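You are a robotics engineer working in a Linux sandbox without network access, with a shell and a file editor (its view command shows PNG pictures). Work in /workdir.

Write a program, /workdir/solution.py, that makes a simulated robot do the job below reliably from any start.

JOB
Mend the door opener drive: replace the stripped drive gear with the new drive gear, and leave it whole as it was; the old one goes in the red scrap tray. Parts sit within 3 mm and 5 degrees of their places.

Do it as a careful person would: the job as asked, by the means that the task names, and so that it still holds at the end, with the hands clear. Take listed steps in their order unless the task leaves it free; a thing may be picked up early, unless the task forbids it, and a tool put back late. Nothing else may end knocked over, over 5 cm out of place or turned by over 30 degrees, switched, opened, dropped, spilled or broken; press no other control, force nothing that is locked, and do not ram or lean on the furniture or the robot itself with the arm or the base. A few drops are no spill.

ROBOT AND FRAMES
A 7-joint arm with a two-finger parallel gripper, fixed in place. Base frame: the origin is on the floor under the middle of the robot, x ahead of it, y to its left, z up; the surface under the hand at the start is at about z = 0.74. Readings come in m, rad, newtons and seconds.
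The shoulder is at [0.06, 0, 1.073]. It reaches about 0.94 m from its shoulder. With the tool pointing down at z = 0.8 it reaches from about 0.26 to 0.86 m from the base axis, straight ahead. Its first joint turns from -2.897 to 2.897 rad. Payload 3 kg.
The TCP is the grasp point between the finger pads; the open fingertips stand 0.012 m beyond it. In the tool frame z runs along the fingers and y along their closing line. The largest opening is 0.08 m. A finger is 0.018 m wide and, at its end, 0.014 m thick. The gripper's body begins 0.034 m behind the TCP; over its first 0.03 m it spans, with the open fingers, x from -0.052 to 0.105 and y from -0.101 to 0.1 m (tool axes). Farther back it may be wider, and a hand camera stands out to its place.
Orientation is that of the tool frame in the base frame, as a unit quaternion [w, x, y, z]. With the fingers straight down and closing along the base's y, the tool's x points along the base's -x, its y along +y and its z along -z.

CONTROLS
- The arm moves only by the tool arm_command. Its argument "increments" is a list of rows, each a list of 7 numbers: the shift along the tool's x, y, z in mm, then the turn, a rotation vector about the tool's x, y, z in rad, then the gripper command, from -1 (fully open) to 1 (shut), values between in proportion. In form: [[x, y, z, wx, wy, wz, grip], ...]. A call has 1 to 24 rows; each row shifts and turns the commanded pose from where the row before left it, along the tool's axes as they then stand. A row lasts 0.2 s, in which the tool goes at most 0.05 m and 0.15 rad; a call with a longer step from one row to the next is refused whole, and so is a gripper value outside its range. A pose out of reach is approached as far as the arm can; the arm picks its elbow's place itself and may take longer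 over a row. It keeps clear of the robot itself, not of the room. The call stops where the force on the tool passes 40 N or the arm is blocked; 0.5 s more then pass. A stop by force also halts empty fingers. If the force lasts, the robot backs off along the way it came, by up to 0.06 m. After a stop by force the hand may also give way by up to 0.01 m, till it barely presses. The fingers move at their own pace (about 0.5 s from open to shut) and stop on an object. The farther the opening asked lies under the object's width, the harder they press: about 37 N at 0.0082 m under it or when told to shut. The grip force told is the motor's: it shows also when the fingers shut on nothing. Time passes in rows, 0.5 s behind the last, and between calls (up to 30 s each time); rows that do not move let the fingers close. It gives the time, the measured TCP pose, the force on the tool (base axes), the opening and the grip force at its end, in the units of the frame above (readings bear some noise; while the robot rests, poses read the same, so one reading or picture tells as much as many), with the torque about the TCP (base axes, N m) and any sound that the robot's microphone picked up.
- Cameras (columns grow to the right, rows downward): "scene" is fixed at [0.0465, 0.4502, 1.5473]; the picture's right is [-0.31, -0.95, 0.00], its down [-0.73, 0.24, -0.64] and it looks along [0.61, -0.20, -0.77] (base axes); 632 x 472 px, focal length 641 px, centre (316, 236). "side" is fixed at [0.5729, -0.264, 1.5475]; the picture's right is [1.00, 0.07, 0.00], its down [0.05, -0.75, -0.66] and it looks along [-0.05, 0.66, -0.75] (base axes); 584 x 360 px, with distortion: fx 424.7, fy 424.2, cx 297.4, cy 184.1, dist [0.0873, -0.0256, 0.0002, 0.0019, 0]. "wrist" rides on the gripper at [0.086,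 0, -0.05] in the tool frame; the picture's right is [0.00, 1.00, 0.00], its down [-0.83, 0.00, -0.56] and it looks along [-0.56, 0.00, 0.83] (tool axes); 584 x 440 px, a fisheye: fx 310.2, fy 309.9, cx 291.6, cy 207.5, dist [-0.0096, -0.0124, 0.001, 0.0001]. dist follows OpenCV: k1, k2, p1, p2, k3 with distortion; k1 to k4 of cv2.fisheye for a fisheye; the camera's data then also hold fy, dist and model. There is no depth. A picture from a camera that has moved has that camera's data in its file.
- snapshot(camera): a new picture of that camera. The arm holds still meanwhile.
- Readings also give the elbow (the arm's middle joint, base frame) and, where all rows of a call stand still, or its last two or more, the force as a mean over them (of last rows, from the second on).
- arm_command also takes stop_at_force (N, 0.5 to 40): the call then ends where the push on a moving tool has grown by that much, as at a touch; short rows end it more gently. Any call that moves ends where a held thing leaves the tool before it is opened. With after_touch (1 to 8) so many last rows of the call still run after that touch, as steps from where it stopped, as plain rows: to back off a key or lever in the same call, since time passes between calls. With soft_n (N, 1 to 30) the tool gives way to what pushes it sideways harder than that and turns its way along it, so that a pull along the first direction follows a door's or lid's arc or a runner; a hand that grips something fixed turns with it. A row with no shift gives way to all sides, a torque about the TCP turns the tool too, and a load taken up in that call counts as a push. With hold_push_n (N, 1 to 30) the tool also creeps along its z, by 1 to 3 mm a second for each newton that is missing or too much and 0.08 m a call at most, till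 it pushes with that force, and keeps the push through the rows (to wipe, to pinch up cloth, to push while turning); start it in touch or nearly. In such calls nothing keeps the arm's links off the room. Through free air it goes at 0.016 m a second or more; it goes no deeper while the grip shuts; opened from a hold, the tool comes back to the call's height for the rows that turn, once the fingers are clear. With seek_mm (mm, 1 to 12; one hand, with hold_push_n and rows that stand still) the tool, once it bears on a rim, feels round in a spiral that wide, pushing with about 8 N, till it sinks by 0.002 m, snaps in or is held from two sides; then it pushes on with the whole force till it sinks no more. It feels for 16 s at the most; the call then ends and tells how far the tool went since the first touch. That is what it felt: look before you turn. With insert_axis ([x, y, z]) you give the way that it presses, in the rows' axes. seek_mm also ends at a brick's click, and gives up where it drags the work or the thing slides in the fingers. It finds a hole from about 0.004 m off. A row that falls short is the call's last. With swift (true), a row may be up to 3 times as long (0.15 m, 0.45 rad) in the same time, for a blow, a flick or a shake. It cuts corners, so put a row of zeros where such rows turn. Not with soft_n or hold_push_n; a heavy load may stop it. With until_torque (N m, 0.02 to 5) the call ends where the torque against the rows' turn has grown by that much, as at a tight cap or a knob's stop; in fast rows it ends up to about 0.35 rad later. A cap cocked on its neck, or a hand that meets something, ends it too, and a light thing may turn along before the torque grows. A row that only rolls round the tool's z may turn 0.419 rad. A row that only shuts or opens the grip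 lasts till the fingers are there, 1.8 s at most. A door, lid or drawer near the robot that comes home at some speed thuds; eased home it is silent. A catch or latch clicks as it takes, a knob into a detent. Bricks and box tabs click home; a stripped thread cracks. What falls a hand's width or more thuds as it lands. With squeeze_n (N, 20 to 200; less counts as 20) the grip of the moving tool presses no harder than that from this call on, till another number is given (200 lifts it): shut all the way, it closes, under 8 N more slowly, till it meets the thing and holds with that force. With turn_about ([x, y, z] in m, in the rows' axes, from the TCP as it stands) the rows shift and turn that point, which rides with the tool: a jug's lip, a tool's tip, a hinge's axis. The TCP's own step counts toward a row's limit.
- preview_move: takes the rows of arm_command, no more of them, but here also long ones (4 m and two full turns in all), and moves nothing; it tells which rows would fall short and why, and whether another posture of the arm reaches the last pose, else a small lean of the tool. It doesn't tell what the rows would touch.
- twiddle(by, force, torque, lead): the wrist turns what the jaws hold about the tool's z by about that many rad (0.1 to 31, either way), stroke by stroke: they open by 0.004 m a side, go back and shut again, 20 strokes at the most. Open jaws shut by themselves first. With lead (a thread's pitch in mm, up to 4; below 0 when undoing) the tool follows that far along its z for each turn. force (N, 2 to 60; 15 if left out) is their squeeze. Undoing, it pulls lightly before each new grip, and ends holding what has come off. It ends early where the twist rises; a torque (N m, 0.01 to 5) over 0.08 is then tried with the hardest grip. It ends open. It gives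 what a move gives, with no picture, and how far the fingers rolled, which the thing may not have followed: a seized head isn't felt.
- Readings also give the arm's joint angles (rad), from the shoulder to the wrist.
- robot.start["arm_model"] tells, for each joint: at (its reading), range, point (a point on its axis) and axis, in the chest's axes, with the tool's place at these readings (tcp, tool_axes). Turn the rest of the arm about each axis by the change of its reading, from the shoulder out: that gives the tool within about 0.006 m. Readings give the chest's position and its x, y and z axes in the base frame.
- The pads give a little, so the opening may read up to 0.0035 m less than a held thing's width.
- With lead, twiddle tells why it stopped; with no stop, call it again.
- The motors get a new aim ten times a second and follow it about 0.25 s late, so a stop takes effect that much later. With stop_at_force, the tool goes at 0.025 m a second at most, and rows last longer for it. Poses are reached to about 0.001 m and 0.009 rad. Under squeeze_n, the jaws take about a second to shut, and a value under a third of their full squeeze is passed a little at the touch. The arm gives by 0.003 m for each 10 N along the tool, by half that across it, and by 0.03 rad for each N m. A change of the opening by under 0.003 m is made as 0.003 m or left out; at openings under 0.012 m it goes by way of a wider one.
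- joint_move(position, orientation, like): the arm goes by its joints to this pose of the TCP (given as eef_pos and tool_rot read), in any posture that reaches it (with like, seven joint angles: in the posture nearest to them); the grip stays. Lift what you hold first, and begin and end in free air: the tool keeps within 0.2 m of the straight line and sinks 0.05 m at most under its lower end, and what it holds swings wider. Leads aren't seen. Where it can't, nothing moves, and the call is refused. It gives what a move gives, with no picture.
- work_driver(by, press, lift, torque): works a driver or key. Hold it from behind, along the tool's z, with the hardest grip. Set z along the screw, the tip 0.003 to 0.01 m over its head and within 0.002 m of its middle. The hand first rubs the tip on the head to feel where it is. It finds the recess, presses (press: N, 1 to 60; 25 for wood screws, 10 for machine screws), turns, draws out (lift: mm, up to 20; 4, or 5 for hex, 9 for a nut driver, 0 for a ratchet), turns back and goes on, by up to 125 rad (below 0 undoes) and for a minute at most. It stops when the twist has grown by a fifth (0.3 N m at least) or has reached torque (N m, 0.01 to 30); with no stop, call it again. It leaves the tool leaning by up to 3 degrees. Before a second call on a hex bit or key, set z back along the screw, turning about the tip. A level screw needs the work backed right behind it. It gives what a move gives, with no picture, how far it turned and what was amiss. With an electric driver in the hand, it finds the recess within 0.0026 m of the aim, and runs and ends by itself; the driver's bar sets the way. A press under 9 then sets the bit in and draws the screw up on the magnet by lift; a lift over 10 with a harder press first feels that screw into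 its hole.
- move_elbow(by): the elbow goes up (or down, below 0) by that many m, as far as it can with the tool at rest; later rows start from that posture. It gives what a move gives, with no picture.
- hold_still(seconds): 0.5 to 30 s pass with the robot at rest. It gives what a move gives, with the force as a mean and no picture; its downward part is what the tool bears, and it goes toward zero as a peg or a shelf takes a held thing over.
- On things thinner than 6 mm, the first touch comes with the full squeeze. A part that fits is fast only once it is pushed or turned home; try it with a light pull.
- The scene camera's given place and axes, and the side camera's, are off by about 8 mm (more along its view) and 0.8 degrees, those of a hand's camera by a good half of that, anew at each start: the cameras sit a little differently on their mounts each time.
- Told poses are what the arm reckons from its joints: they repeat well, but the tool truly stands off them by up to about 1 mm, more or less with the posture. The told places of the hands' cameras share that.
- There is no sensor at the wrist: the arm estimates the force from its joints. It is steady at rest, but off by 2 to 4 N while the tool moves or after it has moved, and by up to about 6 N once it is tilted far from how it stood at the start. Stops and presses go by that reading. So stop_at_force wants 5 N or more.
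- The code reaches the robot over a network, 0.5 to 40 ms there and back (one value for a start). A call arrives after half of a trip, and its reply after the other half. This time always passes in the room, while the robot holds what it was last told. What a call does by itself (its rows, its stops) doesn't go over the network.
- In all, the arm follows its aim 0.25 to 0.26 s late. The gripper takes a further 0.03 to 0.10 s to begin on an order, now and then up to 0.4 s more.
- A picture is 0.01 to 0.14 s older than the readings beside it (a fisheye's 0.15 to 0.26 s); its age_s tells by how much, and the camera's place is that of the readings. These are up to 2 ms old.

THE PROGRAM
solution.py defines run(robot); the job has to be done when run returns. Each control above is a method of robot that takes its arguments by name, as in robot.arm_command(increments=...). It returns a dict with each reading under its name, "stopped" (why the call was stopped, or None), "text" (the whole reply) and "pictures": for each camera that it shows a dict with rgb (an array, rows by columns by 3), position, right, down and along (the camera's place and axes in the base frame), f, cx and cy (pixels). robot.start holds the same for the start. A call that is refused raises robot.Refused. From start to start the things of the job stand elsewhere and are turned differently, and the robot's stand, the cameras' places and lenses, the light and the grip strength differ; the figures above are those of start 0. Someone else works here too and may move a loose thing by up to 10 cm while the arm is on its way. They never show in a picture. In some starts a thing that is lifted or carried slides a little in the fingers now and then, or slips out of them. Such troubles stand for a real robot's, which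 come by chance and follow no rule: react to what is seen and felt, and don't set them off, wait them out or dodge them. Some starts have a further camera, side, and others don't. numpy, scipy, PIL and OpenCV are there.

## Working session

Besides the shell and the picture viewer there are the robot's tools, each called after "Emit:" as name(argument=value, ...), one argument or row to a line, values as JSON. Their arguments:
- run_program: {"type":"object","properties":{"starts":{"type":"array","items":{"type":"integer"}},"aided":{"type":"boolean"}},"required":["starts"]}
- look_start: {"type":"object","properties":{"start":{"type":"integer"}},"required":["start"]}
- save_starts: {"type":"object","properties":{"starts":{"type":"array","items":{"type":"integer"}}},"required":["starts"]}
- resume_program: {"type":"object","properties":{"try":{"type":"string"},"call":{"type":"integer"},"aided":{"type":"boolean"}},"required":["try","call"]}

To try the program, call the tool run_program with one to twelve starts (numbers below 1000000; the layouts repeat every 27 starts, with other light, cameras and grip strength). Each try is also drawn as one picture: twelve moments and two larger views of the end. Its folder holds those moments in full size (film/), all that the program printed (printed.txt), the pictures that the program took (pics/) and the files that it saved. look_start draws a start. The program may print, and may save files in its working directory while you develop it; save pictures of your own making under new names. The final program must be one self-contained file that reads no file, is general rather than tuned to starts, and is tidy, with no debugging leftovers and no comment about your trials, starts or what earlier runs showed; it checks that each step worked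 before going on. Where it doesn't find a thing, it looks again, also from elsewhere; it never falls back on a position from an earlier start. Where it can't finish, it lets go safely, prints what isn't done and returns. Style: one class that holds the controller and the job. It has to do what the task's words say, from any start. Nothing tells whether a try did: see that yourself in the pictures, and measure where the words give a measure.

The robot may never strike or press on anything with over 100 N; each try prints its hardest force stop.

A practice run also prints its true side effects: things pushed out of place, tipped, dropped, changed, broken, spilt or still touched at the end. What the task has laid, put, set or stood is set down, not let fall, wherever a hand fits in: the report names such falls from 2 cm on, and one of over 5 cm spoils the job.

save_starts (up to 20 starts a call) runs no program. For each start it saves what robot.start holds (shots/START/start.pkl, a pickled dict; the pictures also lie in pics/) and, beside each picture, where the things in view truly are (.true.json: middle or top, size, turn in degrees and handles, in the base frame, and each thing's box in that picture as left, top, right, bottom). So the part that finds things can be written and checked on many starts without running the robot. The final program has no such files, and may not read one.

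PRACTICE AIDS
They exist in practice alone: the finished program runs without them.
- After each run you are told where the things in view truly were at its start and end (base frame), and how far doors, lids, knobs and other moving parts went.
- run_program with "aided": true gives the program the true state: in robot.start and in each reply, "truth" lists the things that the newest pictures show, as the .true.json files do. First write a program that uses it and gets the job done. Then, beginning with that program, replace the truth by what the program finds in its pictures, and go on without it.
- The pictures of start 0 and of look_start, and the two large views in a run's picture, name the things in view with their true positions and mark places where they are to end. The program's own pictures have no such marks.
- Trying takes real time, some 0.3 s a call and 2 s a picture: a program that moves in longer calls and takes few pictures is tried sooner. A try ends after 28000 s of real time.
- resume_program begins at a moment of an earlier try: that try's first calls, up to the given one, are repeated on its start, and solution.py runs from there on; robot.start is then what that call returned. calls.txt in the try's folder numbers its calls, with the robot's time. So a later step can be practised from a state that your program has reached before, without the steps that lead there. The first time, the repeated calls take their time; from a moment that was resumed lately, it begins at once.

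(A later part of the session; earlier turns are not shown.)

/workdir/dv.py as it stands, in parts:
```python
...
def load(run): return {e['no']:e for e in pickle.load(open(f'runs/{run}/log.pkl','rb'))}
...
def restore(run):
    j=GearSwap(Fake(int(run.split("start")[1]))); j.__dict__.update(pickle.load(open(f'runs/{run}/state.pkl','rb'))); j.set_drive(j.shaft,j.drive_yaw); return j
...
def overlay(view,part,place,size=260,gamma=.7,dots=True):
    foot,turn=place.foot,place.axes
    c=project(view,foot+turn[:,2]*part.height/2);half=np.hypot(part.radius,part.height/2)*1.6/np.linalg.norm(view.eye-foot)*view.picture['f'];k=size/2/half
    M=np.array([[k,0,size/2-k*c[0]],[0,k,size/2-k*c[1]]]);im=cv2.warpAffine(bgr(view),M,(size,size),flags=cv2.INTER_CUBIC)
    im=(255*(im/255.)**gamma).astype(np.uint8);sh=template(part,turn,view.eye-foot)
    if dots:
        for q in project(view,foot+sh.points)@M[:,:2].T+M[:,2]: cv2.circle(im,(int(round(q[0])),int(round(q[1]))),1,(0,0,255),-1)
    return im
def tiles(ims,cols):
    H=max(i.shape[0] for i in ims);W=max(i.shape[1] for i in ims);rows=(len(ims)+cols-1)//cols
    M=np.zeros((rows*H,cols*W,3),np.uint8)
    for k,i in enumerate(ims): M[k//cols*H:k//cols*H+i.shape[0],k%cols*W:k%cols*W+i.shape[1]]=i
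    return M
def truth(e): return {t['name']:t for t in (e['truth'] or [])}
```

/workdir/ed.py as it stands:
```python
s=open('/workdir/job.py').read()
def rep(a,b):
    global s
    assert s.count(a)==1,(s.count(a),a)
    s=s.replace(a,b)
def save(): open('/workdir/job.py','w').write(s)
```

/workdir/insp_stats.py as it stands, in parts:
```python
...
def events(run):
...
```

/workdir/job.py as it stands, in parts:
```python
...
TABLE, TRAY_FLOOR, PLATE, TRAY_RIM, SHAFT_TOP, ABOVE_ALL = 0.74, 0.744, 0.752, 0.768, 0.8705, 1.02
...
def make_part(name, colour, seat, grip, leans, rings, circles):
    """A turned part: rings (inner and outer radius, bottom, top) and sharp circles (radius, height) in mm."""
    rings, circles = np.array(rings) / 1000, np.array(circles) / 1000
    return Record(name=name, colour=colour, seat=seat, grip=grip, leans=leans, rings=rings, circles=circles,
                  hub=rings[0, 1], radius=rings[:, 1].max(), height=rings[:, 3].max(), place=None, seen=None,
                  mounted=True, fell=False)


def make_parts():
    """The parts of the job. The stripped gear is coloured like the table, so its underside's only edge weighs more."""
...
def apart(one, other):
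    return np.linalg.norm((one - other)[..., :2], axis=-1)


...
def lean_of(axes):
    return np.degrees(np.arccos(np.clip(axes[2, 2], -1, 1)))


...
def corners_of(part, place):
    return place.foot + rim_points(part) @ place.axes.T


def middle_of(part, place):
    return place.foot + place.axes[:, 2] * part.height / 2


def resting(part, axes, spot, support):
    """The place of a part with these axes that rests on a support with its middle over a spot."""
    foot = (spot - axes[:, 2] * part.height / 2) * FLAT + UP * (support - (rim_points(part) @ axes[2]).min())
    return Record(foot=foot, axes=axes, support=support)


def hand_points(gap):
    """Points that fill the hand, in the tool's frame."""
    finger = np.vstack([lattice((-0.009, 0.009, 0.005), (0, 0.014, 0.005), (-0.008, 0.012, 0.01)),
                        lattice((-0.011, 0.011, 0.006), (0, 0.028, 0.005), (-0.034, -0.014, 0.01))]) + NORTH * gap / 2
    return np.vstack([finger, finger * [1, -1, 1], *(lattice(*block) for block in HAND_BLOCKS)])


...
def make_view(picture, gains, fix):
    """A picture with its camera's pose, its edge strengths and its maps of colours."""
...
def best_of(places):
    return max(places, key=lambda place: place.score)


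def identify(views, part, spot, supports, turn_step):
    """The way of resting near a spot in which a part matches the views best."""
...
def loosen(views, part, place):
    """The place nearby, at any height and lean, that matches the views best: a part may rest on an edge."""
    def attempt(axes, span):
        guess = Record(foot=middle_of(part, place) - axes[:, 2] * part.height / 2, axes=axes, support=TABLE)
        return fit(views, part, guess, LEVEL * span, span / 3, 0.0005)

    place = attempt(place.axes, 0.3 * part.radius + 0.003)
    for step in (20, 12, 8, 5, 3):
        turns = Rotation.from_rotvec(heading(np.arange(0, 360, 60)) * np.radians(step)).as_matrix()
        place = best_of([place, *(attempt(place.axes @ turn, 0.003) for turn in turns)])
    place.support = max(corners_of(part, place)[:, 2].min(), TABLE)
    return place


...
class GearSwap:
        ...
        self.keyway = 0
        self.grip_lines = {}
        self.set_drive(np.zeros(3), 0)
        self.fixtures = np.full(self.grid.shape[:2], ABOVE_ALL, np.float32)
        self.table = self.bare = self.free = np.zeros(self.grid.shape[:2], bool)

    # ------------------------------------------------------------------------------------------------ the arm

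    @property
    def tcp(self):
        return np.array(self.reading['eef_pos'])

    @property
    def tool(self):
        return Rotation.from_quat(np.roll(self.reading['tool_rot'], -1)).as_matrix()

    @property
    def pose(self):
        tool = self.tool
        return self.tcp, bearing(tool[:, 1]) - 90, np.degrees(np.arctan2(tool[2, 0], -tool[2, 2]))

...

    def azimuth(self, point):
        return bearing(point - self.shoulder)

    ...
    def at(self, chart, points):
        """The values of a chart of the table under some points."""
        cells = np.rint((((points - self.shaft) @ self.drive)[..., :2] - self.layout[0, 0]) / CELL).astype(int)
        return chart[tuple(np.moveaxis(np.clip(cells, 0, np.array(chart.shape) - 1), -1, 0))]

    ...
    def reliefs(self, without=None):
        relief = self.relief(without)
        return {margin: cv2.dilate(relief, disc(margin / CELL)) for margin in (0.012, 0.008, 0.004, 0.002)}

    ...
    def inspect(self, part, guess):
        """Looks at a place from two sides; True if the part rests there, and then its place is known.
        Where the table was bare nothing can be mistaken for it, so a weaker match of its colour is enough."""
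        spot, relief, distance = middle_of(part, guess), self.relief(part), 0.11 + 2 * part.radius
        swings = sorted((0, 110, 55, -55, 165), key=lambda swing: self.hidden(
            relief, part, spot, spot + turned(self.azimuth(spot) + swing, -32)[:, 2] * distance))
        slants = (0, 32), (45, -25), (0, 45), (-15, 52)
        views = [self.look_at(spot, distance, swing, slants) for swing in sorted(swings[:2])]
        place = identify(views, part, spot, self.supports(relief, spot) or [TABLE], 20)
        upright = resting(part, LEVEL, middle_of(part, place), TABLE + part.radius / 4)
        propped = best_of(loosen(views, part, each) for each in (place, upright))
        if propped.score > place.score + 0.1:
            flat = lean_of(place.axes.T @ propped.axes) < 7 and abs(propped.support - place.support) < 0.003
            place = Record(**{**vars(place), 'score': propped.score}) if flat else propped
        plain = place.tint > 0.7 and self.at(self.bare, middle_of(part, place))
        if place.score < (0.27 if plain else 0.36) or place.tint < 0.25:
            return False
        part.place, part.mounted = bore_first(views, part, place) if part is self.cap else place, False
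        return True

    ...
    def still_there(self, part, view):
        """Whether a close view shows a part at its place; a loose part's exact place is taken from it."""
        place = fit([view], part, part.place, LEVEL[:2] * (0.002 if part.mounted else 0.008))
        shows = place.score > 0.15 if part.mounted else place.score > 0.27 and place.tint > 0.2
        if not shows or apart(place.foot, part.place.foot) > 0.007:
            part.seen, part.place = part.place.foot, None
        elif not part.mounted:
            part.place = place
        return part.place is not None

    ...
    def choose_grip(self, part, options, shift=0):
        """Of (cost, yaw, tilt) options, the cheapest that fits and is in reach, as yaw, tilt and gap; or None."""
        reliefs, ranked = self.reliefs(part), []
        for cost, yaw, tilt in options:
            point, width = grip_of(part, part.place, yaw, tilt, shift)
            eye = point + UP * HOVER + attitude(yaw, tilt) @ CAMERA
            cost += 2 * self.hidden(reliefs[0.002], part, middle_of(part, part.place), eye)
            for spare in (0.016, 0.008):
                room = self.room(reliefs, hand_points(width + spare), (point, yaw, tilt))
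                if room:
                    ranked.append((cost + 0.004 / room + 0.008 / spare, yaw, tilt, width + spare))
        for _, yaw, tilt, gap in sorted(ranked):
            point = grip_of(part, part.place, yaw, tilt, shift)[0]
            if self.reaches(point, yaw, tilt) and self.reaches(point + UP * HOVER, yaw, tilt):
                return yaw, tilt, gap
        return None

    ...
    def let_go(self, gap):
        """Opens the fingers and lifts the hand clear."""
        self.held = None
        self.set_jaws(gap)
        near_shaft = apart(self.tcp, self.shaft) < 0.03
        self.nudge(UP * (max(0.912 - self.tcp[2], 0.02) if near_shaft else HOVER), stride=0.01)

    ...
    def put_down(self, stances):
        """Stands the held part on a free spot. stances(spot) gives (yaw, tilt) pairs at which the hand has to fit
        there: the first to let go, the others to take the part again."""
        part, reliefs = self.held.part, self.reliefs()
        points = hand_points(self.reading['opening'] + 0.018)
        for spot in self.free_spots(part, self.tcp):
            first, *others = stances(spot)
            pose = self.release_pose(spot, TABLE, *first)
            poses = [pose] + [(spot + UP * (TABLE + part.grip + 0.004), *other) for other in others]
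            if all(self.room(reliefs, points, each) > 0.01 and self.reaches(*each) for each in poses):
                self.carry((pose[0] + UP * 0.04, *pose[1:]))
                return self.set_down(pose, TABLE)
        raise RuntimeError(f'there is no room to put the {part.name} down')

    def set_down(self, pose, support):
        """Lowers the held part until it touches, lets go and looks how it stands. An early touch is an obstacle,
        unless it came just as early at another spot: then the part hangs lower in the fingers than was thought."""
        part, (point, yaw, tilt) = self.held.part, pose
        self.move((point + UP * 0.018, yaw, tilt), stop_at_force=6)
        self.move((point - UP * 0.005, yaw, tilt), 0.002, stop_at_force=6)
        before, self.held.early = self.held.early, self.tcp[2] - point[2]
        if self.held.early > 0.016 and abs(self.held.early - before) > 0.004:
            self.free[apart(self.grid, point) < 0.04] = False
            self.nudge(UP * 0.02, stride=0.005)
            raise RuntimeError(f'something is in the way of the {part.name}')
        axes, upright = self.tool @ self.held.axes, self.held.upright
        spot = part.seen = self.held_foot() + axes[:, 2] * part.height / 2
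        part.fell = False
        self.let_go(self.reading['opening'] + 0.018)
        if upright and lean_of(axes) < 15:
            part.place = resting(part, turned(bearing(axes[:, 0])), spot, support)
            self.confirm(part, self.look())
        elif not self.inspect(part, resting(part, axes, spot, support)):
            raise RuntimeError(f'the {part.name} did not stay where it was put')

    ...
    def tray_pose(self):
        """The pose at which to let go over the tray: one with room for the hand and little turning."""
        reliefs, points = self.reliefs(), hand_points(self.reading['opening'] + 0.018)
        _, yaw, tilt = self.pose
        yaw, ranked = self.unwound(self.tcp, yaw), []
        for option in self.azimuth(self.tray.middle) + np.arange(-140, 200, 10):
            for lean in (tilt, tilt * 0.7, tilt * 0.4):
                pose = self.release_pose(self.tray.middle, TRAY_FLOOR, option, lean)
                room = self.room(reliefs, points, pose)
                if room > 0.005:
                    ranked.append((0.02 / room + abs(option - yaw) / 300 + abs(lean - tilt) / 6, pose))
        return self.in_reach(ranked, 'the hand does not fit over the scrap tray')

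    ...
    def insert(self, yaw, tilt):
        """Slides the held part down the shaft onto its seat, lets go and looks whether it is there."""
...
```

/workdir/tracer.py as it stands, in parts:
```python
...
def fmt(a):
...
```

Emit:
run_program(
  starts=[401,402,403,404,405,406,407,408,409,410,411,412],
  aided=true,
)

```text
start 401: the program ran to its end; ended at 343 s after 172 calls; force stops 0; side effects: none; picture: runs/046_start401/film.png
truly, at the start (base frame, m): new drive gear middle [0.529, 0.568, 0.756], turned -130.0 degrees; shaft collar middle [0.495, 0.396, 0.831], turned -45.0 degrees; limit gear middle [0.495, 0.396, 0.849], turned -45.0 degrees; retainer cap middle [0.495, 0.396, 0.869], turned -45.0 degrees; stripped drive gear middle [0.495, 0.396, 0.806], turned -135.0 degrees; red scrap tray top [0.733, 0.219, 0.744], turned -10.0 degrees
truly, at the end (base frame, m): new drive gear middle [0.495, 0.396, 0.806], turned -135.0 degrees; shaft collar middle [0.496, 0.396, 0.831], turned -45.0 degrees; limit gear middle [0.496, 0.396, 0.849], turned -45.0 degrees; retainer cap middle [0.495, 0.396, 0.869], turned -45.0 degrees; stripped drive gear middle [0.732, 0.218, 0.76], turned 48.0 degrees; red scrap tray top [0.733, 0.219, 0.744], turned -10.0 degrees; scrap tray middle [0.733, 0.219, 0.754], turned -10.0 degrees; leaflet middle [0.808, 0.569, 0.873], turned -47.0 degrees
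The drive is mended and the stripped gear is in the scrap tr

start 402: the program ran to its end; ended at 448 s after 227 calls; force stops 0; side effects: none; picture: runs/046_start402/film.png
truly, at the start (base frame, m): new drive gear middle [0.444, 0.459, 0.756], turned 105.0 degrees; shaft collar middle [0.566, 0.396, 0.831], turned -45.0 degrees; limit gear middle [0.566, 0.396, 0.849], turned -45.0 degrees; retainer cap middle [0.566, 0.396, 0.869], turned -45.0 degrees; stripped drive gear middle [0.566, 0.396, 0.806], turned -135.0 degrees; red scrap tray top [0.756, 0.187, 0.744], turned -64.0 degrees
truly, at the end (base frame, m): new drive gear middle [0.566, 0.396, 0.806], turned -134.0 degrees; shaft collar middle [0.566, 0.396, 0.831], turned -45.0 degrees; limit gear middle [0.565, 0.396, 0.849], turned -45.0 degrees; retainer cap middle [0.566, 0.396, 0.869], turned -45.0 degrees; stripped drive gear middle [0.752, 0.183, 0.76], turned 166.0 degrees; red scrap tray top [0.756, 0.187, 0.744], turned -64.0 degrees; scrap tray middle [0.756, 0.187, 0.754], turned -64.0 degrees; leaflet middle [0.722, 0.589, 0.873], turned -35.0 degrees
The drive is mended and the stripped gear is in the scrap tr

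start 403: the program ran to its end; ended at 462 s after 230 calls; force stops 0; side effects: none; picture: runs/046_start403/film.png
truly, at the start (base frame, m): new drive gear middle [0.316, 0.571, 0.756], turned 12.0 degrees; shaft collar middle [0.389, 0.431, 0.831], turned -45.0 degrees; limit gear middle [0.389, 0.431, 0.849], turned -45.0 degrees; retainer cap middle [0.389, 0.431, 0.869], turned -45.0 degrees; stripped drive gear middle [0.389, 0.431, 0.806], turned -135.0 degrees; red scrap tray top [0.661, 0.219, 0.744], turned -47.0 degrees
truly, at the end (base frame, m): new drive gear middle [0.389, 0.432, 0.806], turned -134.0 degrees; shaft collar middle [0.389, 0.431, 0.831], turned -45.0 degrees; limit gear middle [0.389, 0.431, 0.849], turned -46.0 degrees; retainer cap middle [0.389, 0.431, 0.869], turned -45.0 degrees; stripped drive gear middle [0.66, 0.219, 0.76], turned -144.0 degrees; red scrap tray top [0.661, 0.219, 0.744], turned -47.0 degrees; scrap tray middle [0.661, 0.219, 0.754], turned -47.0 degrees
The drive is mended and the stripped gear is in the scrap tr

start 404: the program ran to its end; ended at 796 s after 292 calls; force stops 0; side effects: og worn on the floor; og worn was dropped, not set down; picture: runs/046_start404/film.png
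truly, at the start (base frame, m): new drive gear middle [0.461, 0.667, 0.756], turned -120.0 degrees; shaft collar middle [0.495, 0.396, 0.831], turned -45.0 degrees; limit gear middle [0.495, 0.396, 0.849], turned -45.0 degrees; retainer cap middle [0.495, 0.396, 0.869], turned -45.0 degrees; stripped drive gear middle [0.495, 0.396, 0.806], turned -135.0 degrees; red scrap tray top [0.718, 0.153, 0.744], turned -30.0 degrees
truly, at the end (base frame, m): new drive gear middle [0.461, 0.667, 0.756], turned -120.0 degrees; limit gear middle [0.429, 0.58, 0.75], turned -45.0 degrees; retainer cap middle [0.384, 0.534, 0.748], turned -45.0 degrees; stripped drive gear middle [0.976, -1.069, 0.031], turned -164.0 degrees; red scrap tray top [0.718, 0.153, 0.744], turned -30.0 degrees; scrap tray middle [0.718, 0.153, 0.754], turned -30.0 degrees; leaflet middle [0.772, 0.487, 0.873], turned -28.0 degrees
Stopped: the stripped drive gear is lost. Not done: scrap th

start 405: the program ran to its end; ended at 426 s after 210 calls; force stops 0; side effects: none; picture: runs/046_start405/film.png
truly, at the start (base frame, m): new drive gear middle [0.52, 0.56, 0.756], turned 30.0 degrees; limit gear middle [0.495, 0.325, 0.849], turned -45.0 degrees; retainer cap middle [0.495, 0.325, 0.869], turned -45.0 degrees; stripped drive gear middle [0.495, 0.325, 0.806], turned -135.0 degrees; red scrap tray top [0.688, 0.13, 0.744], turned -54.0 degrees; scrap tray middle [0.688, 0.13, 0.754], turned -54.0 degrees
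truly, at the end (base frame, m): new drive gear middle [0.495, 0.325, 0.806], turned -134.0 degrees; shaft collar middle [0.495, 0.325, 0.831], turned -45.0 degrees; limit gear middle [0.495, 0.326, 0.849], turned -45.0 degrees; retainer cap middle [0.495, 0.325, 0.869], turned -45.0 degrees; stripped drive gear middle [0.689, 0.13, 0.76], turned 152.0 degrees; red scrap tray top [0.688, 0.13, 0.744], turned -54.0 degrees; scrap tray middle [0.688, 0.13, 0.754], turned -54.0 degrees; leaflet middle [0.827, 0.455, 0.873], turned -52.0 degrees
The drive is mended and the stripped gear is in the scrap tr

start 406: the program ran to its end; ended at 363 s after 181 calls; force stops 0; side effects: none; picture: runs/046_start406/film.png
truly, at the start (base frame, m): new drive gear middle [0.425, 0.734, 0.756], turned -157.0 degrees; shaft collar middle [0.53, 0.502, 0.831], turned -45.0 degrees; limit gear middle [0.53, 0.502, 0.849], turned -45.0 degrees; retainer cap middle [0.53, 0.502, 0.869], turned -45.0 degrees; stripped drive gear middle [0.53, 0.502, 0.806], turned -135.0 degrees; red scrap tray top [0.731, 0.228, 0.744], turned -23.0 degrees
truly, at the end (base frame, m): new drive gear middle [0.531, 0.502, 0.806], turned -135.0 degrees; shaft collar middle [0.531, 0.502, 0.831], turned -45.0 degrees; limit gear middle [0.53, 0.502, 0.849], turned -45.0 degrees; retainer cap middle [0.53, 0.502, 0.869], turned -46.0 degrees; stripped drive gear middle [0.729, 0.225, 0.76], turned -142.0 degrees; red scrap tray top [0.731, 0.228, 0.744], turned -23.0 degrees; scrap tray middle [0.731, 0.228, 0.754], turned -23.0 degrees; leaflet middle [0.774, 0.637, 0.873], turned -44.0 degrees
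The drive is mended and the stripped gear is in the scrap tr

start 407: the program ran to its end; ended at 678 s after 242 calls; force stops 0; side effects: og worn on the floor; og worn was dropped, not set down; picture: runs/046_start407/film.png
truly, at the start (base frame, m): new drive gear middle [0.393, 0.642, 0.756], turned 93.0 degrees; shaft collar middle [0.495, 0.396, 0.831], turned -45.0 degrees; limit gear middle [0.495, 0.396, 0.849], turned -45.0 degrees; retainer cap middle [0.495, 0.396, 0.869], turned -45.0 degrees; stripped drive gear middle [0.495, 0.396, 0.806], turned -135.0 degrees; red scrap tray top [0.684, 0.145, 0.744], turned -51.0 degrees; scrap tray middle [0.684, 0.145, 0.754], turned -51.0 degrees
truly, at the end (base frame, m): new drive gear middle [0.393, 0.642, 0.756], turned 93.0 degrees; shaft collar middle [0.416, 0.566, 0.748], turned -45.0 degrees; limit gear middle [0.361, 0.465, 0.75], turned -45.0 degrees; retainer cap middle [0.382, 0.533, 0.748], turned -45.0 degrees; stripped drive gear middle [0.275, 0.133, 0.016], turned 13.0 degrees; red scrap tray top [0.684, 0.145, 0.744], turned -51.0 degrees; leaflet middle [0.742, 0.524, 0.873], turned -27.0 degrees
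Stopped: the stripped drive gear is lost. Not done: scrap th

start 408: the program ran to its end; ended at 772 s after 270 calls; force stops 0; side effects: none; picture: runs/046_start408/film.png
truly, at the start (base frame, m): new drive gear middle [0.493, 0.526, 0.756], turned 101.0 degrees; shaft collar middle [0.672, 0.431, 0.831], turned -45.0 degrees; limit gear middle [0.672, 0.431, 0.849], turned -45.0 degrees; retainer cap middle [0.672, 0.431, 0.869], turned -45.0 degrees; stripped drive gear middle [0.672, 0.431, 0.806], turned -135.0 degrees; red scrap tray top [0.798, 0.185, 0.744], turned -42.0 degrees
truly, at the end (base frame, m): new drive gear middle [0.493, 0.526, 0.756], turned 101.0 degrees; shaft collar middle [0.526, 0.445, 0.748], turned -45.0 degrees; limit gear middle [0.561, 0.57, 0.75], turned -45.0 degrees; retainer cap middle [0.583, 0.366, 0.748], turned -45.0 degrees; stripped drive gear middle [0.783, 0.226, 0.765], turned -54.0 degrees; red scrap tray top [0.798, 0.185, 0.744], turned -42.0 degrees; leaflet middle [0.831, 0.595, 0.873], turned -32.0 degrees
Stopped: the stripped drive gear is lost. Not done: scrap th

start 409: the program ran to its end; ended at 460 s after 228 calls; force stops 0; side effects: none; picture: runs/046_start409/film.png
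truly, at the start (base frame, m): new drive gear middle [0.388, 0.424, 0.756], turned -67.0 degrees; shaft collar middle [0.495, 0.467, 0.831], turned -45.0 degrees; limit gear middle [0.495, 0.467, 0.849], turned -45.0 degrees; retainer cap middle [0.495, 0.467, 0.869], turned -45.0 degrees; stripped drive gear middle [0.495, 0.467, 0.806], turned -135.0 degrees; red scrap tray top [0.635, 0.2, 0.744], turned -35.0 degrees; scrap tray middle [0.635, 0.2, 0.754], turned -35.0 degrees
truly, at the end (base frame, m): new drive gear middle [0.495, 0.467, 0.806], turned -134.0 degrees; shaft collar middle [0.495, 0.467, 0.831], turned -45.0 degrees; limit gear middle [0.495, 0.467, 0.849], turned -45.0 degrees; retainer cap middle [0.495, 0.467, 0.869], turned -45.0 degrees; stripped drive gear middle [0.634, 0.198, 0.76], turned -127.0 degrees; red scrap tray top [0.635, 0.2, 0.744], turned -35.0 degrees; scrap tray middle [0.635, 0.2, 0.754], turned -35.0 degrees; leaflet middle [0.753, 0.565, 0.873], turned -38.0 degrees
The drive is mended and the stripped gear is in the scrap tr

start 410: the program ran to its end; ended at 1599 s after 710 calls; force stops 1, the hardest at 50 N; side effects: none; picture: runs/046_start410/film.png
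truly, at the start (base frame, m): new drive gear middle [0.304, 0.499, 0.756], turned -146.0 degrees; shaft collar middle [0.46, 0.361, 0.831], turned -45.0 degrees; limit gear middle [0.46, 0.361, 0.849], turned -45.0 degrees; retainer cap middle [0.46, 0.361, 0.869], turned -45.0 degrees; stripped drive gear middle [0.46, 0.361, 0.806], turned -135.0 degrees; red scrap tray top [0.617, 0.104, 0.744], turned -73.0 degrees
truly, at the end (base frame, m): new drive gear middle [0.304, 0.499, 0.756], turned -146.0 degrees; shaft collar middle [0.29, 0.599, 0.748], turned -45.0 degrees; limit gear middle [0.326, 0.407, 0.75], turned -45.0 degrees; retainer cap middle [0.381, 0.532, 0.748], turned -45.0 degrees; stripped drive gear middle [0.199, 0.644, 0.761], turned 125.0 degrees; red scrap tray top [0.617, 0.104, 0.744], turned -73.0 degrees; gear grease can middle [0.368, 0.933, 0.77], turned -37.0 degrees; leaflet middle [0.604, 0.557, 0.873], turned -36.0 degrees
Stopped: the stripped drive gear cannot be brought to its pl

start 411: the program ran to its end; ended at 368 s after 182 calls; force stops 0; side effects: none; picture: runs/046_start411/film.png
truly, at the start (base frame, m): new drive gear middle [0.467, 0.543, 0.756], turned 115.0 degrees; shaft collar middle [0.601, 0.431, 0.831], turned -45.0 degrees; limit gear middle [0.601, 0.431, 0.849], turned -45.0 degrees; retainer cap middle [0.601, 0.431, 0.869], turned -45.0 degrees; stripped drive gear middle [0.601, 0.431, 0.806], turned -135.0 degrees; red scrap tray top [0.802, 0.212, 0.744], turned -40.0 degrees
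truly, at the end (base frame, m): new drive gear middle [0.601, 0.432, 0.806], turned -135.0 degrees; shaft collar middle [0.601, 0.432, 0.831], turned -45.0 degrees; limit gear middle [0.601, 0.431, 0.849], turned -45.0 degrees; retainer cap middle [0.601, 0.431, 0.869], turned -46.0 degrees; stripped drive gear middle [0.799, 0.213, 0.76], turned 16.0 degrees; red scrap tray top [0.802, 0.212, 0.744], turned -40.0 degrees; scrap tray middle [0.802, 0.212, 0.754], turned -40.0 degrees
The drive is mended and the stripped gear is in the scrap tr

start 412: the program ran to its end; ended at 489 s after 238 calls; force stops 0; side effects: none; picture: runs/046_start412/film.png
truly, at the start (base frame, m): new drive gear middle [0.421, 0.633, 0.756], turned -67.0 degrees; shaft collar middle [0.495, 0.467, 0.831], turned -45.0 degrees; limit gear middle [0.495, 0.467, 0.849], turned -45.0 degrees; retainer cap middle [0.495, 0.467, 0.869], turned -45.0 degrees; stripped drive gear middle [0.495, 0.467, 0.806], turned -135.0 degrees; red scrap tray top [0.659, 0.213, 0.744], turned -38.0 degrees
truly, at the end (base frame, m): new drive gear middle [0.495, 0.467, 0.806], turned -135.0 degrees; shaft collar middle [0.495, 0.466, 0.831], turned -45.0 degrees; limit gear middle [0.495, 0.467, 0.849], turned -45.0 degrees; retainer cap middle [0.495, 0.467, 0.869], turned -45.0 degrees; stripped drive gear middle [0.659, 0.211, 0.76], turned -131.0 degrees; red scrap tray top [0.659, 0.213, 0.744], turned -38.0 degrees; scrap tray middle [0.659, 0.213, 0.754], turned -38.0 degrees; leaflet middle [0.767, 0.564, 0.873], turned -52.0 degrees
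The drive is mended and the stripped gear is in the scrap tr
```

```bash
cd /workdir; cat solution.py; python tr.py '046*' | cut -c1-900
```

```text
import sys; sys.path.insert(0,'/workdir')
import tracer
def run(robot): tracer.run(robot,drop=0.5,most=2,only=('stripped',))
046_start401  0.72) 
  check_scrap:stripped@167 [171: DONE] cpu 31
046_start402  0.69) 
  scrap:stripped@71 DROP [77: old slipped] find DROP [99: old slipped] find insp+@106(0.533 0.270 L0 740 0.53) 
  mount:new@132 restage 
  check_scrap:stripped@222 [226: DONE] cpu 46
046_start403  0.72) 
  scrap:stripped@71 DROP [77: old slipped] find DROP [97: old slipped] find insp+@104(0.525 0.211 L0 740 0.51) 
  mount:new@130 restage 
  check_scrap:stripped@225 [229: DONE] cpu 47
046_start404  0.56) 
  scrap:stripped@73 DROP [79: old slipped] find DROP [99: old slipped] find LOOSE insp+@108(0.340 0.602 L176 740 0.38) [122: old is not where it was.] find insp-x29 [291: Stopped: the old is lost. Not done: scrap th] cpu 195
046_start405  0.64) 
  scrap:stripped@72 DROP [80: old slipped] find insp+@87(0.454 0.234 L0 740 0.54) 
  mount:new@114 restage 
  check_scrap:stripped@205 [209: DONE] cpu 43
046_start406  0.63) 
  mount:new@88 restage 
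  check_scrap:stripped@176 [180: DONE] cpu 35
046_start407  0.71) 
  scrap:stripped@74 DROP [82: old slipped] find insp-x27 [241: Stopped: the old is lost. Not done: scrap th] cpu 177
046_start408  0.69) 
  scrap:stripped@71 DROP [83: old slipped] find insp-x31 [269: Stopped: the old is lost. Not done: scrap th] cpu 201
046_start409  0.70) 
  scrap:stripped@71 DROP [80: old slipped] find insp+@87(0.624 0.199 L0 744 0.69) 
  mount:new@112 restage [136: new slipped] find insp+@143(0.290 0.581 L0 740 0.71) 
  check_scrap:stripped@223 [227: DONE] cpu 53
046_start410  0.72) 
  scrap:stripped@69 DROP [76: old slipped] find [93: old slipped] find DROP [112: old slipped] find insp+@119(0.319 0.332 L136 740 0.42) [138: hand does not fit over the scrap tray.] insp+@148(0.210 0.642 L136 740 0.41) [165: hand does not fit over the scrap tray.] insp+@174(0.210 0.643 L136 740 0.41) [193: hand does not fit over the scrap tray.] insp+@202(0.210 0.643 L136 740 0.41) [220: hand does not fit over the scrap tray.] insp+@229(0.210 0.643 L136 740 0.41) [248: hand does not fit over the scrap tray.] insp+@257(0.210 0.643 L136 740 0.42) [274: hand does not fit over the scrap tray.] insp+@283(0.209 0.642 L136 740 0.40) [301: hand does not fit over the scrap tray.] insp+@310(0.211 0.642 L136 740 0.41) [327: hand does not fit over the scrap tray.] insp+@336(0.212 0.643 L136 740 0.42) [353: hand does not fit over the scrap tray.] insp+@362(0.211 0.643 L136 740 0.41) [379: hand does 
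046_start411  0.69) 
  mount:new@86 restage 
  check_scrap:stripped@177 [181: DONE] cpu 34
046_start412  0.69) 
  scrap:stripped@69 DROP [81: old slipped] find insp+@88(0.638 0.217 L0 744 0.63) [100: old is not where it was.] find insp+@107(0.667 0.210 L0 744 0.60) DROP [125: old slipped] find insp+@132(0.665 0.210 L0 744 0.61) 
  check_scrap:stripped@233 [237: DONE] cpu 58
```

```bash
cd /workdir; for s in 404 407 408; do echo "== $s"; grep -n -B3 -A2 "INJECT" runs/046_start$s/trace.txt | cut -c1-200; done
```

```text
== 404
276-        #77 t=172 arm 16r {'stop_at_force': 8} -> [0.4918, 0.3993, 0.8232] F[0.2, -0.6, 2.4] o0.0387  
277-        #78 t=173 arm 1r  -> [0.4919, 0.3993, 0.8232] F[0.2, -0.4, 2.4] o0.0264  
278-        > draw_off()
279:          INJECT drop stripped drive gear
280-          #79 t=177 arm 19r  -> [0.492, 0.3984, 0.8683] F[1.4, 0.9, 1.9] o0.0124  
281-        ! draw_off: RuntimeError('the stripped drive gear slipped out of the fingers')
--
345-    > tray_pose()
346-    < tray_pose = ([0.7132 0.156  0.7768], 133.1, 39.86)
347-    > travel(([0.7132 0.156  0.8368], 133.1, 39.86), ([0.4462 0.2913 0.74  ], [0.5655 0.1703 0.74  ]))
348:      INJECT drop stripped drive gear
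349-      #99 t=217 arm 8r  -> [0.4811, 0.3762, 0.9214] F[-0.2, 0.9, 1.6] o0.0  thud, thud, thud
350-    ! travel: RuntimeError('the stripped drive gear slipped out of the fingers')
== 407
284-    > tray_pose()
285-    < tray_pose = ([0.6797 0.1452 0.7757], 142.9, 39.68)
286-    > travel(([0.6797 0.1452 0.8357], 142.9, 39.68), ([0.4469 0.2904 0.74  ], [0.5679 0.1711 0.74  ]))
287:      INJECT drop stripped drive gear
288-      #82 t=177 arm 17r  -> [0.4534, 0.3056, 0.8771] F[-0.3, 0.6, 0.5] o0.0  thud, thud
289-    ! travel: RuntimeError('the stripped drive gear slipped out of the fingers')
== 408
295-    < tray_pose = ([0.7911 0.1884 0.7764], 194.5, 40.41)
296-    > travel(([0.7911 0.1884 0.8364], 194.5, 40.41), ([0.6233 0.3267 0.74  ], [0.7431 0.2061 0.74  ]))
297-      #82 t=181 arm 24r  -> [0.7107, 0.2398, 0.836] F[1.4, -0.5, -1.3] o0.0264  
298:      INJECT drop stripped drive gear
299-      #83 t=184 arm 9r  -> [0.7635, 0.199, 0.8362] F[-0.1, -0.3, -2.0] o0.0  
300-    ! travel: RuntimeError('the stripped drive gear slipped out of the fingers')
```

```bash
cd /workdir; cat > s046.py <<'E'
from dv import *
from insp_stats import events
ims=[]
for run,pick in (('046_start404',lambda e,t:108 in e[1]),('046_start408',lambda e,t:apart(e[2][0],np.array([.783,.226,0]))<.04)):
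    j=restore(run); log=load(run); part=make_parts()[3]; ev=[e for e in events(run) if pick(e,0)]; print(run,len(ev))
    for name,snaps,(spot,sup),res in ev[:3]:
        views=[make_view(log[n]['pic'],j.gains['wrist'],j.fix) for n in snaps]
        place=identify(views,part,spot,sup,20); a,b=(loosen(views,part,e) for e in (place,resting(part,LEVEL,middle_of(part,place),TABLE+part.radius/4)))
        print(snaps,spot,sup,truth(log[snaps[0]]).get(name),truth(log[snaps[0]]).get('shaft collar',{}).get('centre'))
        for q in (place,a,b): print('   ',fmt(q),round(q.tint,2),middle_of(part,q))
        q=best_of([a,b]); ims+=[overlay(v,part,q,300) for v in views]
cv2.imwrite('m046.png',tiles(ims,4))
E
python s046.py
```

```text
046_start404 1
[106, 108] [0.3469 0.5885 0.7565] [0.74] {'name': 'stripped drive gear', 'centre': [0.976, -1.069, 0.031], 'size': [0.063, 0.063, 0.033], 'yaw': -164.0, 'tilt': 90, 'foot_top_z': [0.0, 0.063]} [0.34, 0.603, 0.748]
    P([0.336  0.5908 0.773 ] lean 180 brg 0 sup 0.740 sc 0.22) 0.28 [0.336  0.5908 0.7565]
    P([0.3403 0.602  0.7553] lean 176 brg 113 sup 0.740 sc 0.38) 0.34 [0.3398 0.6032 0.7389]
    P([0.3312 0.5988 0.7231] lean 18 brg 19 sup 0.740 sc 0.22) 0.4 [0.3361 0.6005 0.7388]
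046_start408 9
[89, 91] [0.7845 0.2261 0.7656] [0.744] {'name': 'stripped drive gear', 'centre': [0.783, 0.226, 0.765], 'size': [0.063, 0.063, 0.033], 'yaw': -54.0, 'tilt': 139, 'foot_top_z': [0.724, 0.807]} None
    P([0.7931 0.2264 0.7775] lean 136 brg 180 sup 0.744 sc 0.29) 0.45 [0.7817 0.2264 0.7656]
    P([0.7936 0.2261 0.7794] lean 143 brg 178 sup 0.745 sc 0.34) 0.43 [0.7837 0.2264 0.7663]
    P([0.7685 0.2191 0.7626] lean 32 brg 32 sup 0.746 sc 0.09) 0.39 [0.7761 0.2238 0.7765]
[100, 102] [0.7843 0.2244 0.7656] [0.744] {'name': 'stripped drive gear', 'centre': [0.783, 0.226, 0.765], 'size': [0.063, 0.063, 0.033], 'yaw': -54.0, 'tilt': 139, 'foot_top_z': [0.724, 0.807]} None
    P([0.7938 0.2264 0.7775] lean 136 brg 180 sup 0.744 sc 0.30) 0.44 [0.7823 0.2264 0.7656]
    P([0.7936 0.2259 0.7793] lean 140 brg -176 sup 0.745 sc 0.33) 0.44 [0.783  0.2251 0.7666]
    P([0.7675 0.2219 0.7578] lean 46 brg 24 sup 0.740 sc 0.12) 0.46 [0.7783 0.2267 0.7694]
[113, 115] [0.7879 0.2249 0.7656] [0.744] {'name': 'stripped drive gear', 'centre': [0.783, 0.226, 0.765], 'size': [0.063, 0.063, 0.033], 'yaw': -54.0, 'tilt': 139, 'foot_top_z': [0.724, 0.807]} None
    P([0.794  0.2266 0.7775] lean 136 brg 177 sup 0.744 sc 0.29) 0.43 [0.7826 0.2272 0.7656]
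    P([0.7937 0.226  0.7795] lean 142 brg -177 sup 0.745 sc 0.34) 0.44 [0.7835 0.2255 0.7665]
    P([0.7738 0.2246 0.7588] lean 17 brg 6 sup 0.749 sc 0.08) 0.4 [0.7787 0.2251 0.7745]
```

View /workdir/m046.png

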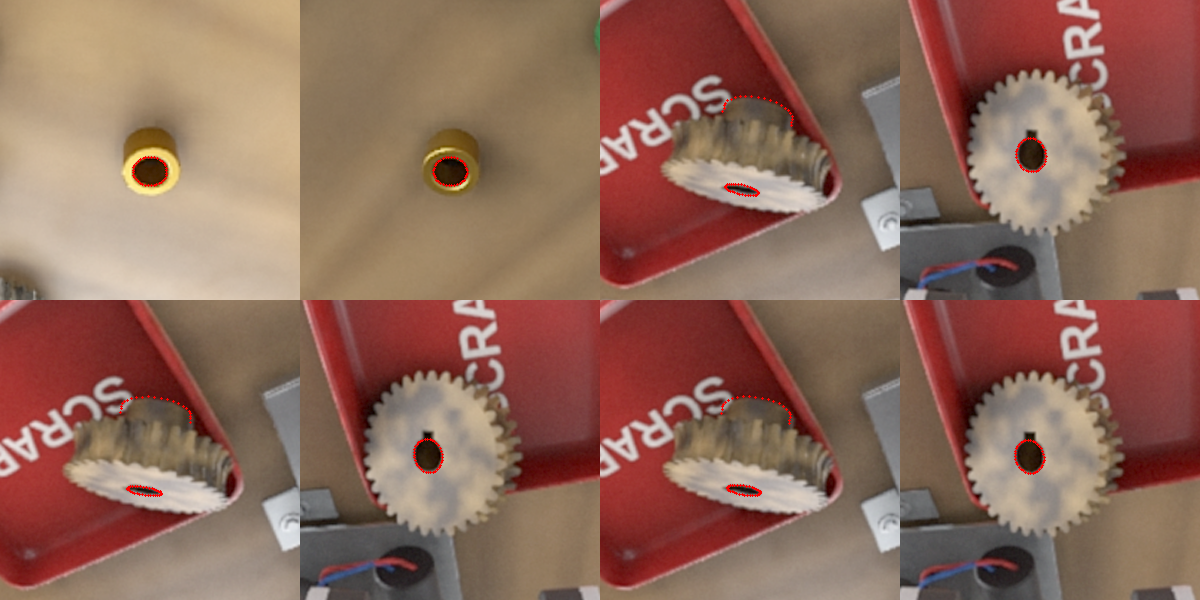

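```bash
cd /workdir; python - <<'E'
from ed import *
rep("""                  mounted=True, fell=False)""","""                  mounted=True, fell=False, least=0.27)""")
rep("""    place.support = max(corners_of(part, place)[:, 2].min(), TABLE)
    return place
""","""    lowest = corners_of(part, place)[:, 2].min()
    place.support, place.score = max(lowest, TABLE), place.score if lowest > TABLE - 0.008 else 0
    return place
""")
rep("""        Where the table was bare nothing can be mistaken for it, so a weaker match of its colour is enough.""",
    """        On the bare table and off the other parts nothing can be mistaken for it, so a weaker match is enough.""")
rep("""        plain = place.tint > 0.7 and self.at(self.bare, middle_of(part, place))
        if place.score < (0.27 if plain else 0.36) or place.tint < 0.25:
            return False
""","""        spot = middle_of(part, place)
        crowded = any(other.place and apart(other.place.foot, spot) < part.radius for other in self.parts)
        plain = place.tint > 0.4 and self.at(self.bare, spot) and not crowded
        if place.score < (0.27 if plain else 0.36) or place.tint < 0.25:
            return False
        part.least = min(0.27, 0.7 * place.score)
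""")
rep("""place.score > 0.27 and place.tint > 0.2""","""place.score > part.least and place.tint > 0.2""")
rep("""    def azimuth(self, point):""","""    @property
    def release_gap(self):
        return min(self.reading['opening'] + 0.018, 0.073)

    def azimuth(self, point):""")
rep("""        points = hand_points(self.reading['opening'] + 0.018)
""","""        points = hand_points(self.release_gap)
""")
rep("""        self.let_go(self.reading['opening'] + 0.018)""","""        self.let_go(self.release_gap)""")
rep("""self.reliefs(), hand_points(self.reading['opening'] + 0.018)""","""self.reliefs(), hand_points(self.release_gap)""")
rep("""                if room > 0.005:
                    ranked.append((0.02""","""                if room:
                    ranked.append((0.02""")
save()
E
awk 'length>120' job.py; grep -n "\.inspect(" job.py; grep -n "0\.018" job.py
python - <<'E'
import pickle
rows=pickle.load(open('/workdir/insp_stats2.pkl','rb'))
print('false on free table, tint>.35')
for r in rows:
    if r[6]>=.02 and (r[10] or r[11]) and max(r[4],r[8])>.35: print(f'{r[0]} #{r[1]} {r[2][:8]} sc{r[3]:.2f} t{r[4]:.2f} e{r[6]*1000:.0f} best{r[7]:.2f} t{r[8]:.2f} free {r[10]:d}{r[11]:d}')
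E
echo; grep -h "< loosen" runs/0[234]*/trace.txt | python -c "
import sys,re,numpy as np
from job import *
" ; grep -n "LOOSE" tr.py | head -3; grep -n -A3 "INJECT" runs/046_start410/trace.txt | cut -c1-160; grep -n "passed its" runs/046_start410/trace.txt | cut -c1-170
```

```text
866:            if any(self.inspect(part, place) for place in sorted(places, key=lambda place: -place.score)[:2]):
1067:        elif not self.inspect(part, resting(part, axes, spot, support)):
39:    ((0.07, 0.104, 0.01), (-0.018, 0.018, 0.01), (-0.075, -0.052, 0.012)),
40:    ((0.068, 0.078, 0.01), (-0.018, 0.018, 0.01), (-0.036, -0.036, 0.01)),
448:        self.headroom = 0.018
477:        return min(self.reading['opening'] + 0.018, 0.073)
755:        for span in (0.018, 0.002):
992:        clear = point + UP * (SHAFT_TOP + 0.018 - self.held_foot()[2])
1053:        self.move((point + UP * 0.018, yaw, tilt), stop_at_force=6)
1094:        self.approach(part, yaw, tilt, 2 * part.hub + (0.01 if tilt else 0.018))
false on free table, tint>.35
025_start47 #131 shaft co sc-0.14 t0.00 e37 best0.41 t0.72 free 11
028_start56 #153 stripped sc0.11 t0.39 e823 best0.28 t0.44 free 11
028_start56 #213 stripped sc0.15 t0.30 e467 best0.22 t0.38 free 11
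028_start56 #219 stripped sc0.08 t0.28 e826 best0.27 t0.42 free 11
035_start203 #209 limit ge sc0.04 t0.06 e27 best0.27 t0.41 free 11

11:        if l.startswith('< loosen') and float(re.search(r'sc (\S+)\)',l).group(1))-.1>float(re.search(r'sc (\S+)\)',last).group(1)): last=l; out.append('LOOSE')
22:    t=' '.join(out); t=re.sub(r'( (LOOSE )?insp-@\d+\([^)]*\)){4,}',lambda m:f' insp-x{m.group(0).count("insp")}',t); t=re.sub(r'^find insp\+\S+ \S+ L0 740','',t); t=t.replace('stripped drive gear','old').replace('new drive gear','new').replace('retainer cap','cap').replace('shaft collar','collar').replace('limit gear','limit'); t=re.sub(r'(\n  \w+:\w+@\d+ )+(?=\n)','',t)
280:          INJECT drop stripped drive gear
281-          #76 t=175 arm 20r  -> [0.4573, 0.3628, 0.8724] F[2.2, 2.4, -1.9] o0.0124  
282-        ! draw_off: RuntimeError('the stripped drive gear slipped out of the fingers')
283-      ! grasp: RuntimeError('the stripped drive gear slipped out of the fingers')
--
410:      INJECT drop stripped drive gear
411-      #112 t=248 arm 11r  -> [0.4376, 0.3174, 0.9197] F[0.6, 1.4, -1.6] o0.0  thud
412-    ! travel: RuntimeError('the stripped drive gear slipped out of the fingers')
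413-  ! scrap: RuntimeError('the stripped drive gear slipped out of the fingers')
343:          #93 t=209 arm 24r  -> [0.4568, 0.3634, 0.8772] F[2.9, 2.9, -5.8] o0.0124 stopped in row 22: the force on the tool passed its limit at 50 N (the readings are
```

```bash
cd /workdir; python - <<'E'
from ed import *
rep("""        plain = place.tint > 0.4 and self.at(self.bare, spot) and not crowded
""","""        plain = place.tint > 0.4 and self.at(self.bare, spot) and not crowded and place is not propped
""")
save()
E
awk 'length>120' job.py
cat > sunk.py <<'E'
from dv import *
from insp_stats import events
import re,os
from multiprocessing import Pool
rows=pickle.load(open('insp_stats.pkl','rb'))
keep={r[:2] for r in rows if r[7]>r[3]+.1 and r[7]>.36 and r[6]<.02}
keep|={(os.path.basename(os.path.dirname(p)),None) for p in glob.glob('runs/03[4-8]*/trace.txt')}
def work(run):
    out=[]; j=restore(run); log=load(run)
    for name,snaps,(spot,sup),res in events(run):
        if (run,snaps[0]) not in keep and not (run>'034' and 'True' in res and 'new' not in name): continue
        part=next(p for p in make_parts() if p.name==name)
        views=[make_view(log[n]['pic'],j.gains['wrist'],log[n]['fix']) for n in snaps]
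        place=identify(views,part,spot,sup,20)
        qs=[loosen(views,part,e) for e in (place,resting(part,LEVEL,middle_of(part,place),TABLE+part.radius/4))]
        t=truth(log[snaps[0]]).get(name,{}); q=best_of(qs)
        use=q if q.score>place.score+.1 else place
        err=np.linalg.norm(np.array(t['centre'])-middle_of(part,use))*1000 if 'centre' in t else -1
        out.append(f"{run} #{snaps[0]} {name[:8]} id {place.score:.2f} loose {q.score:.2f} low {(corners_of(part,q)[:,2].min()-TABLE)*1000:.0f} {'PROP' if use is q else ''} L{lean_of(use.axes):.0f}/{t.get('tilt')} err {err:.0f}")
    return out
if __name__=='__main__':
    with Pool(2) as p: out=sum(p.map(work,sorted({k[0] for k in keep}),1),[])
    print(len(out)); print('\n'.join(o for o in out if 'PROP' in o or float(o.split()[-1])>3 or 'loose 0.00' in o))
E
OMP_NUM_THREADS=1 OPENBLAS_NUM_THREADS=1 timeout 560 python sunk.py
cat > solution.py <<'E'
import sys; sys.path.insert(0,'/workdir')
import numpy as np, tracer, job
def hook(j):
    for part in j.parts: part.least=.27
    j.held=None; j.free=j.bare.copy(); j.headroom=.018
    j.old.place=None; j.old.mounted=False; j.old.fell=True; j.old.seen=j.tcp
    j.run()
def run(robot): tracer.run(robot,hook,state='046_start408')
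E
```

```text
51
028_start56 #90 stripped id 0.34 loose 0.63 low 1 PROP L33/34 err 1
028_start56 #96 stripped id 0.33 loose 0.56 low 1 PROP L35/34 err 1
028_start56 #111 stripped id 0.29 loose 0.55 low 2 PROP L32/34 err 0
028_start56 #161 stripped id 0.34 loose 0.65 low 2 PROP L32/34 err 1
028_start56 #167 stripped id 0.32 loose 0.56 low 2 PROP L32/34 err 1
028_start56 #173 stripped id 0.30 loose 0.56 low 1 PROP L33/34 err 1
028_start56 #179 stripped id 0.31 loose 0.58 low 1 PROP L33/34 err 0
028_start56 #191 stripped id 0.26 loose 0.58 low 2 PROP L33/34 err 1
028_start57 #184 new driv id 0.25 loose 0.49 low 1 PROP L16/15 err 2
028_start57 #194 new driv id 0.25 loose 0.51 low 2 PROP L13/15 err 2
028_start57 #204 new driv id 0.25 loose 0.50 low 2 PROP L13/15 err 2
028_start57 #214 new driv id 0.25 loose 0.49 low 2 PROP L13/15 err 1
028_start57 #255 new driv id 0.24 loose 0.51 low 2 PROP L13/15 err 2
028_start57 #277 new driv id 0.24 loose 0.47 low 2 PROP L13/15 err 2
028_start57 #283 new driv id 0.25 loose 0.50 low 2 PROP L13/15 err 2
028_start58 #45 retainer id 0.39 loose 0.50 low 15 PROP L77/111 err 3
028_start59 #179 new driv id 0.30 loose 0.57 low 1 PROP L11/11 err 1
029_start56 #10 stripped id 0.35 loose 0.65 low 2 PROP L33/34 err 1
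030_start57 #5 new driv id 0.25 loose 0.49 low 1 PROP L16/15 err 2
038_start305 #71 shaft co id 0.63 loose 0.78 low 2 PROP L90/90 err 2
```

Emit:
resume_program(
  try="046_start408",
  call=83,
  aided=true,
)

```text
start 408: the program ran to its end; ended at 644 s after 226 calls; force stops 0; side effects: none; picture: runs/047_start408/film.png
truly, at the start (base frame, m): new drive gear middle [0.493, 0.526, 0.756], turned 101.0 degrees; shaft collar middle [0.672, 0.431, 0.831], turned -45.0 degrees; limit gear middle [0.672, 0.431, 0.849], turned -45.0 degrees; retainer cap middle [0.672, 0.431, 0.869], turned -45.0 degrees; stripped drive gear middle [0.672, 0.431, 0.806], turned -135.0 degrees; red scrap tray top [0.798, 0.185, 0.744], turned -42.0 degrees
truly, at the end (base frame, m): new drive gear middle [0.672, 0.431, 0.806], turned -137.0 degrees; shaft collar middle [0.671, 0.431, 0.831], turned 76.0 degrees; limit gear middle [0.672, 0.431, 0.849], turned -45.0 degrees; retainer cap middle [0.672, 0.431, 0.869], turned -45.0 degrees; stripped drive gear middle [0.772, 0.181, 0.76], turned -32.0 degrees; red scrap tray top [0.772, 0.181, 0.744], turned -48.0 degrees; scrap tray middle [0.772, 0.181, 0.754], turned -48.0 degrees
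The drive is mended and the stripped gear is in the scrap tr
```

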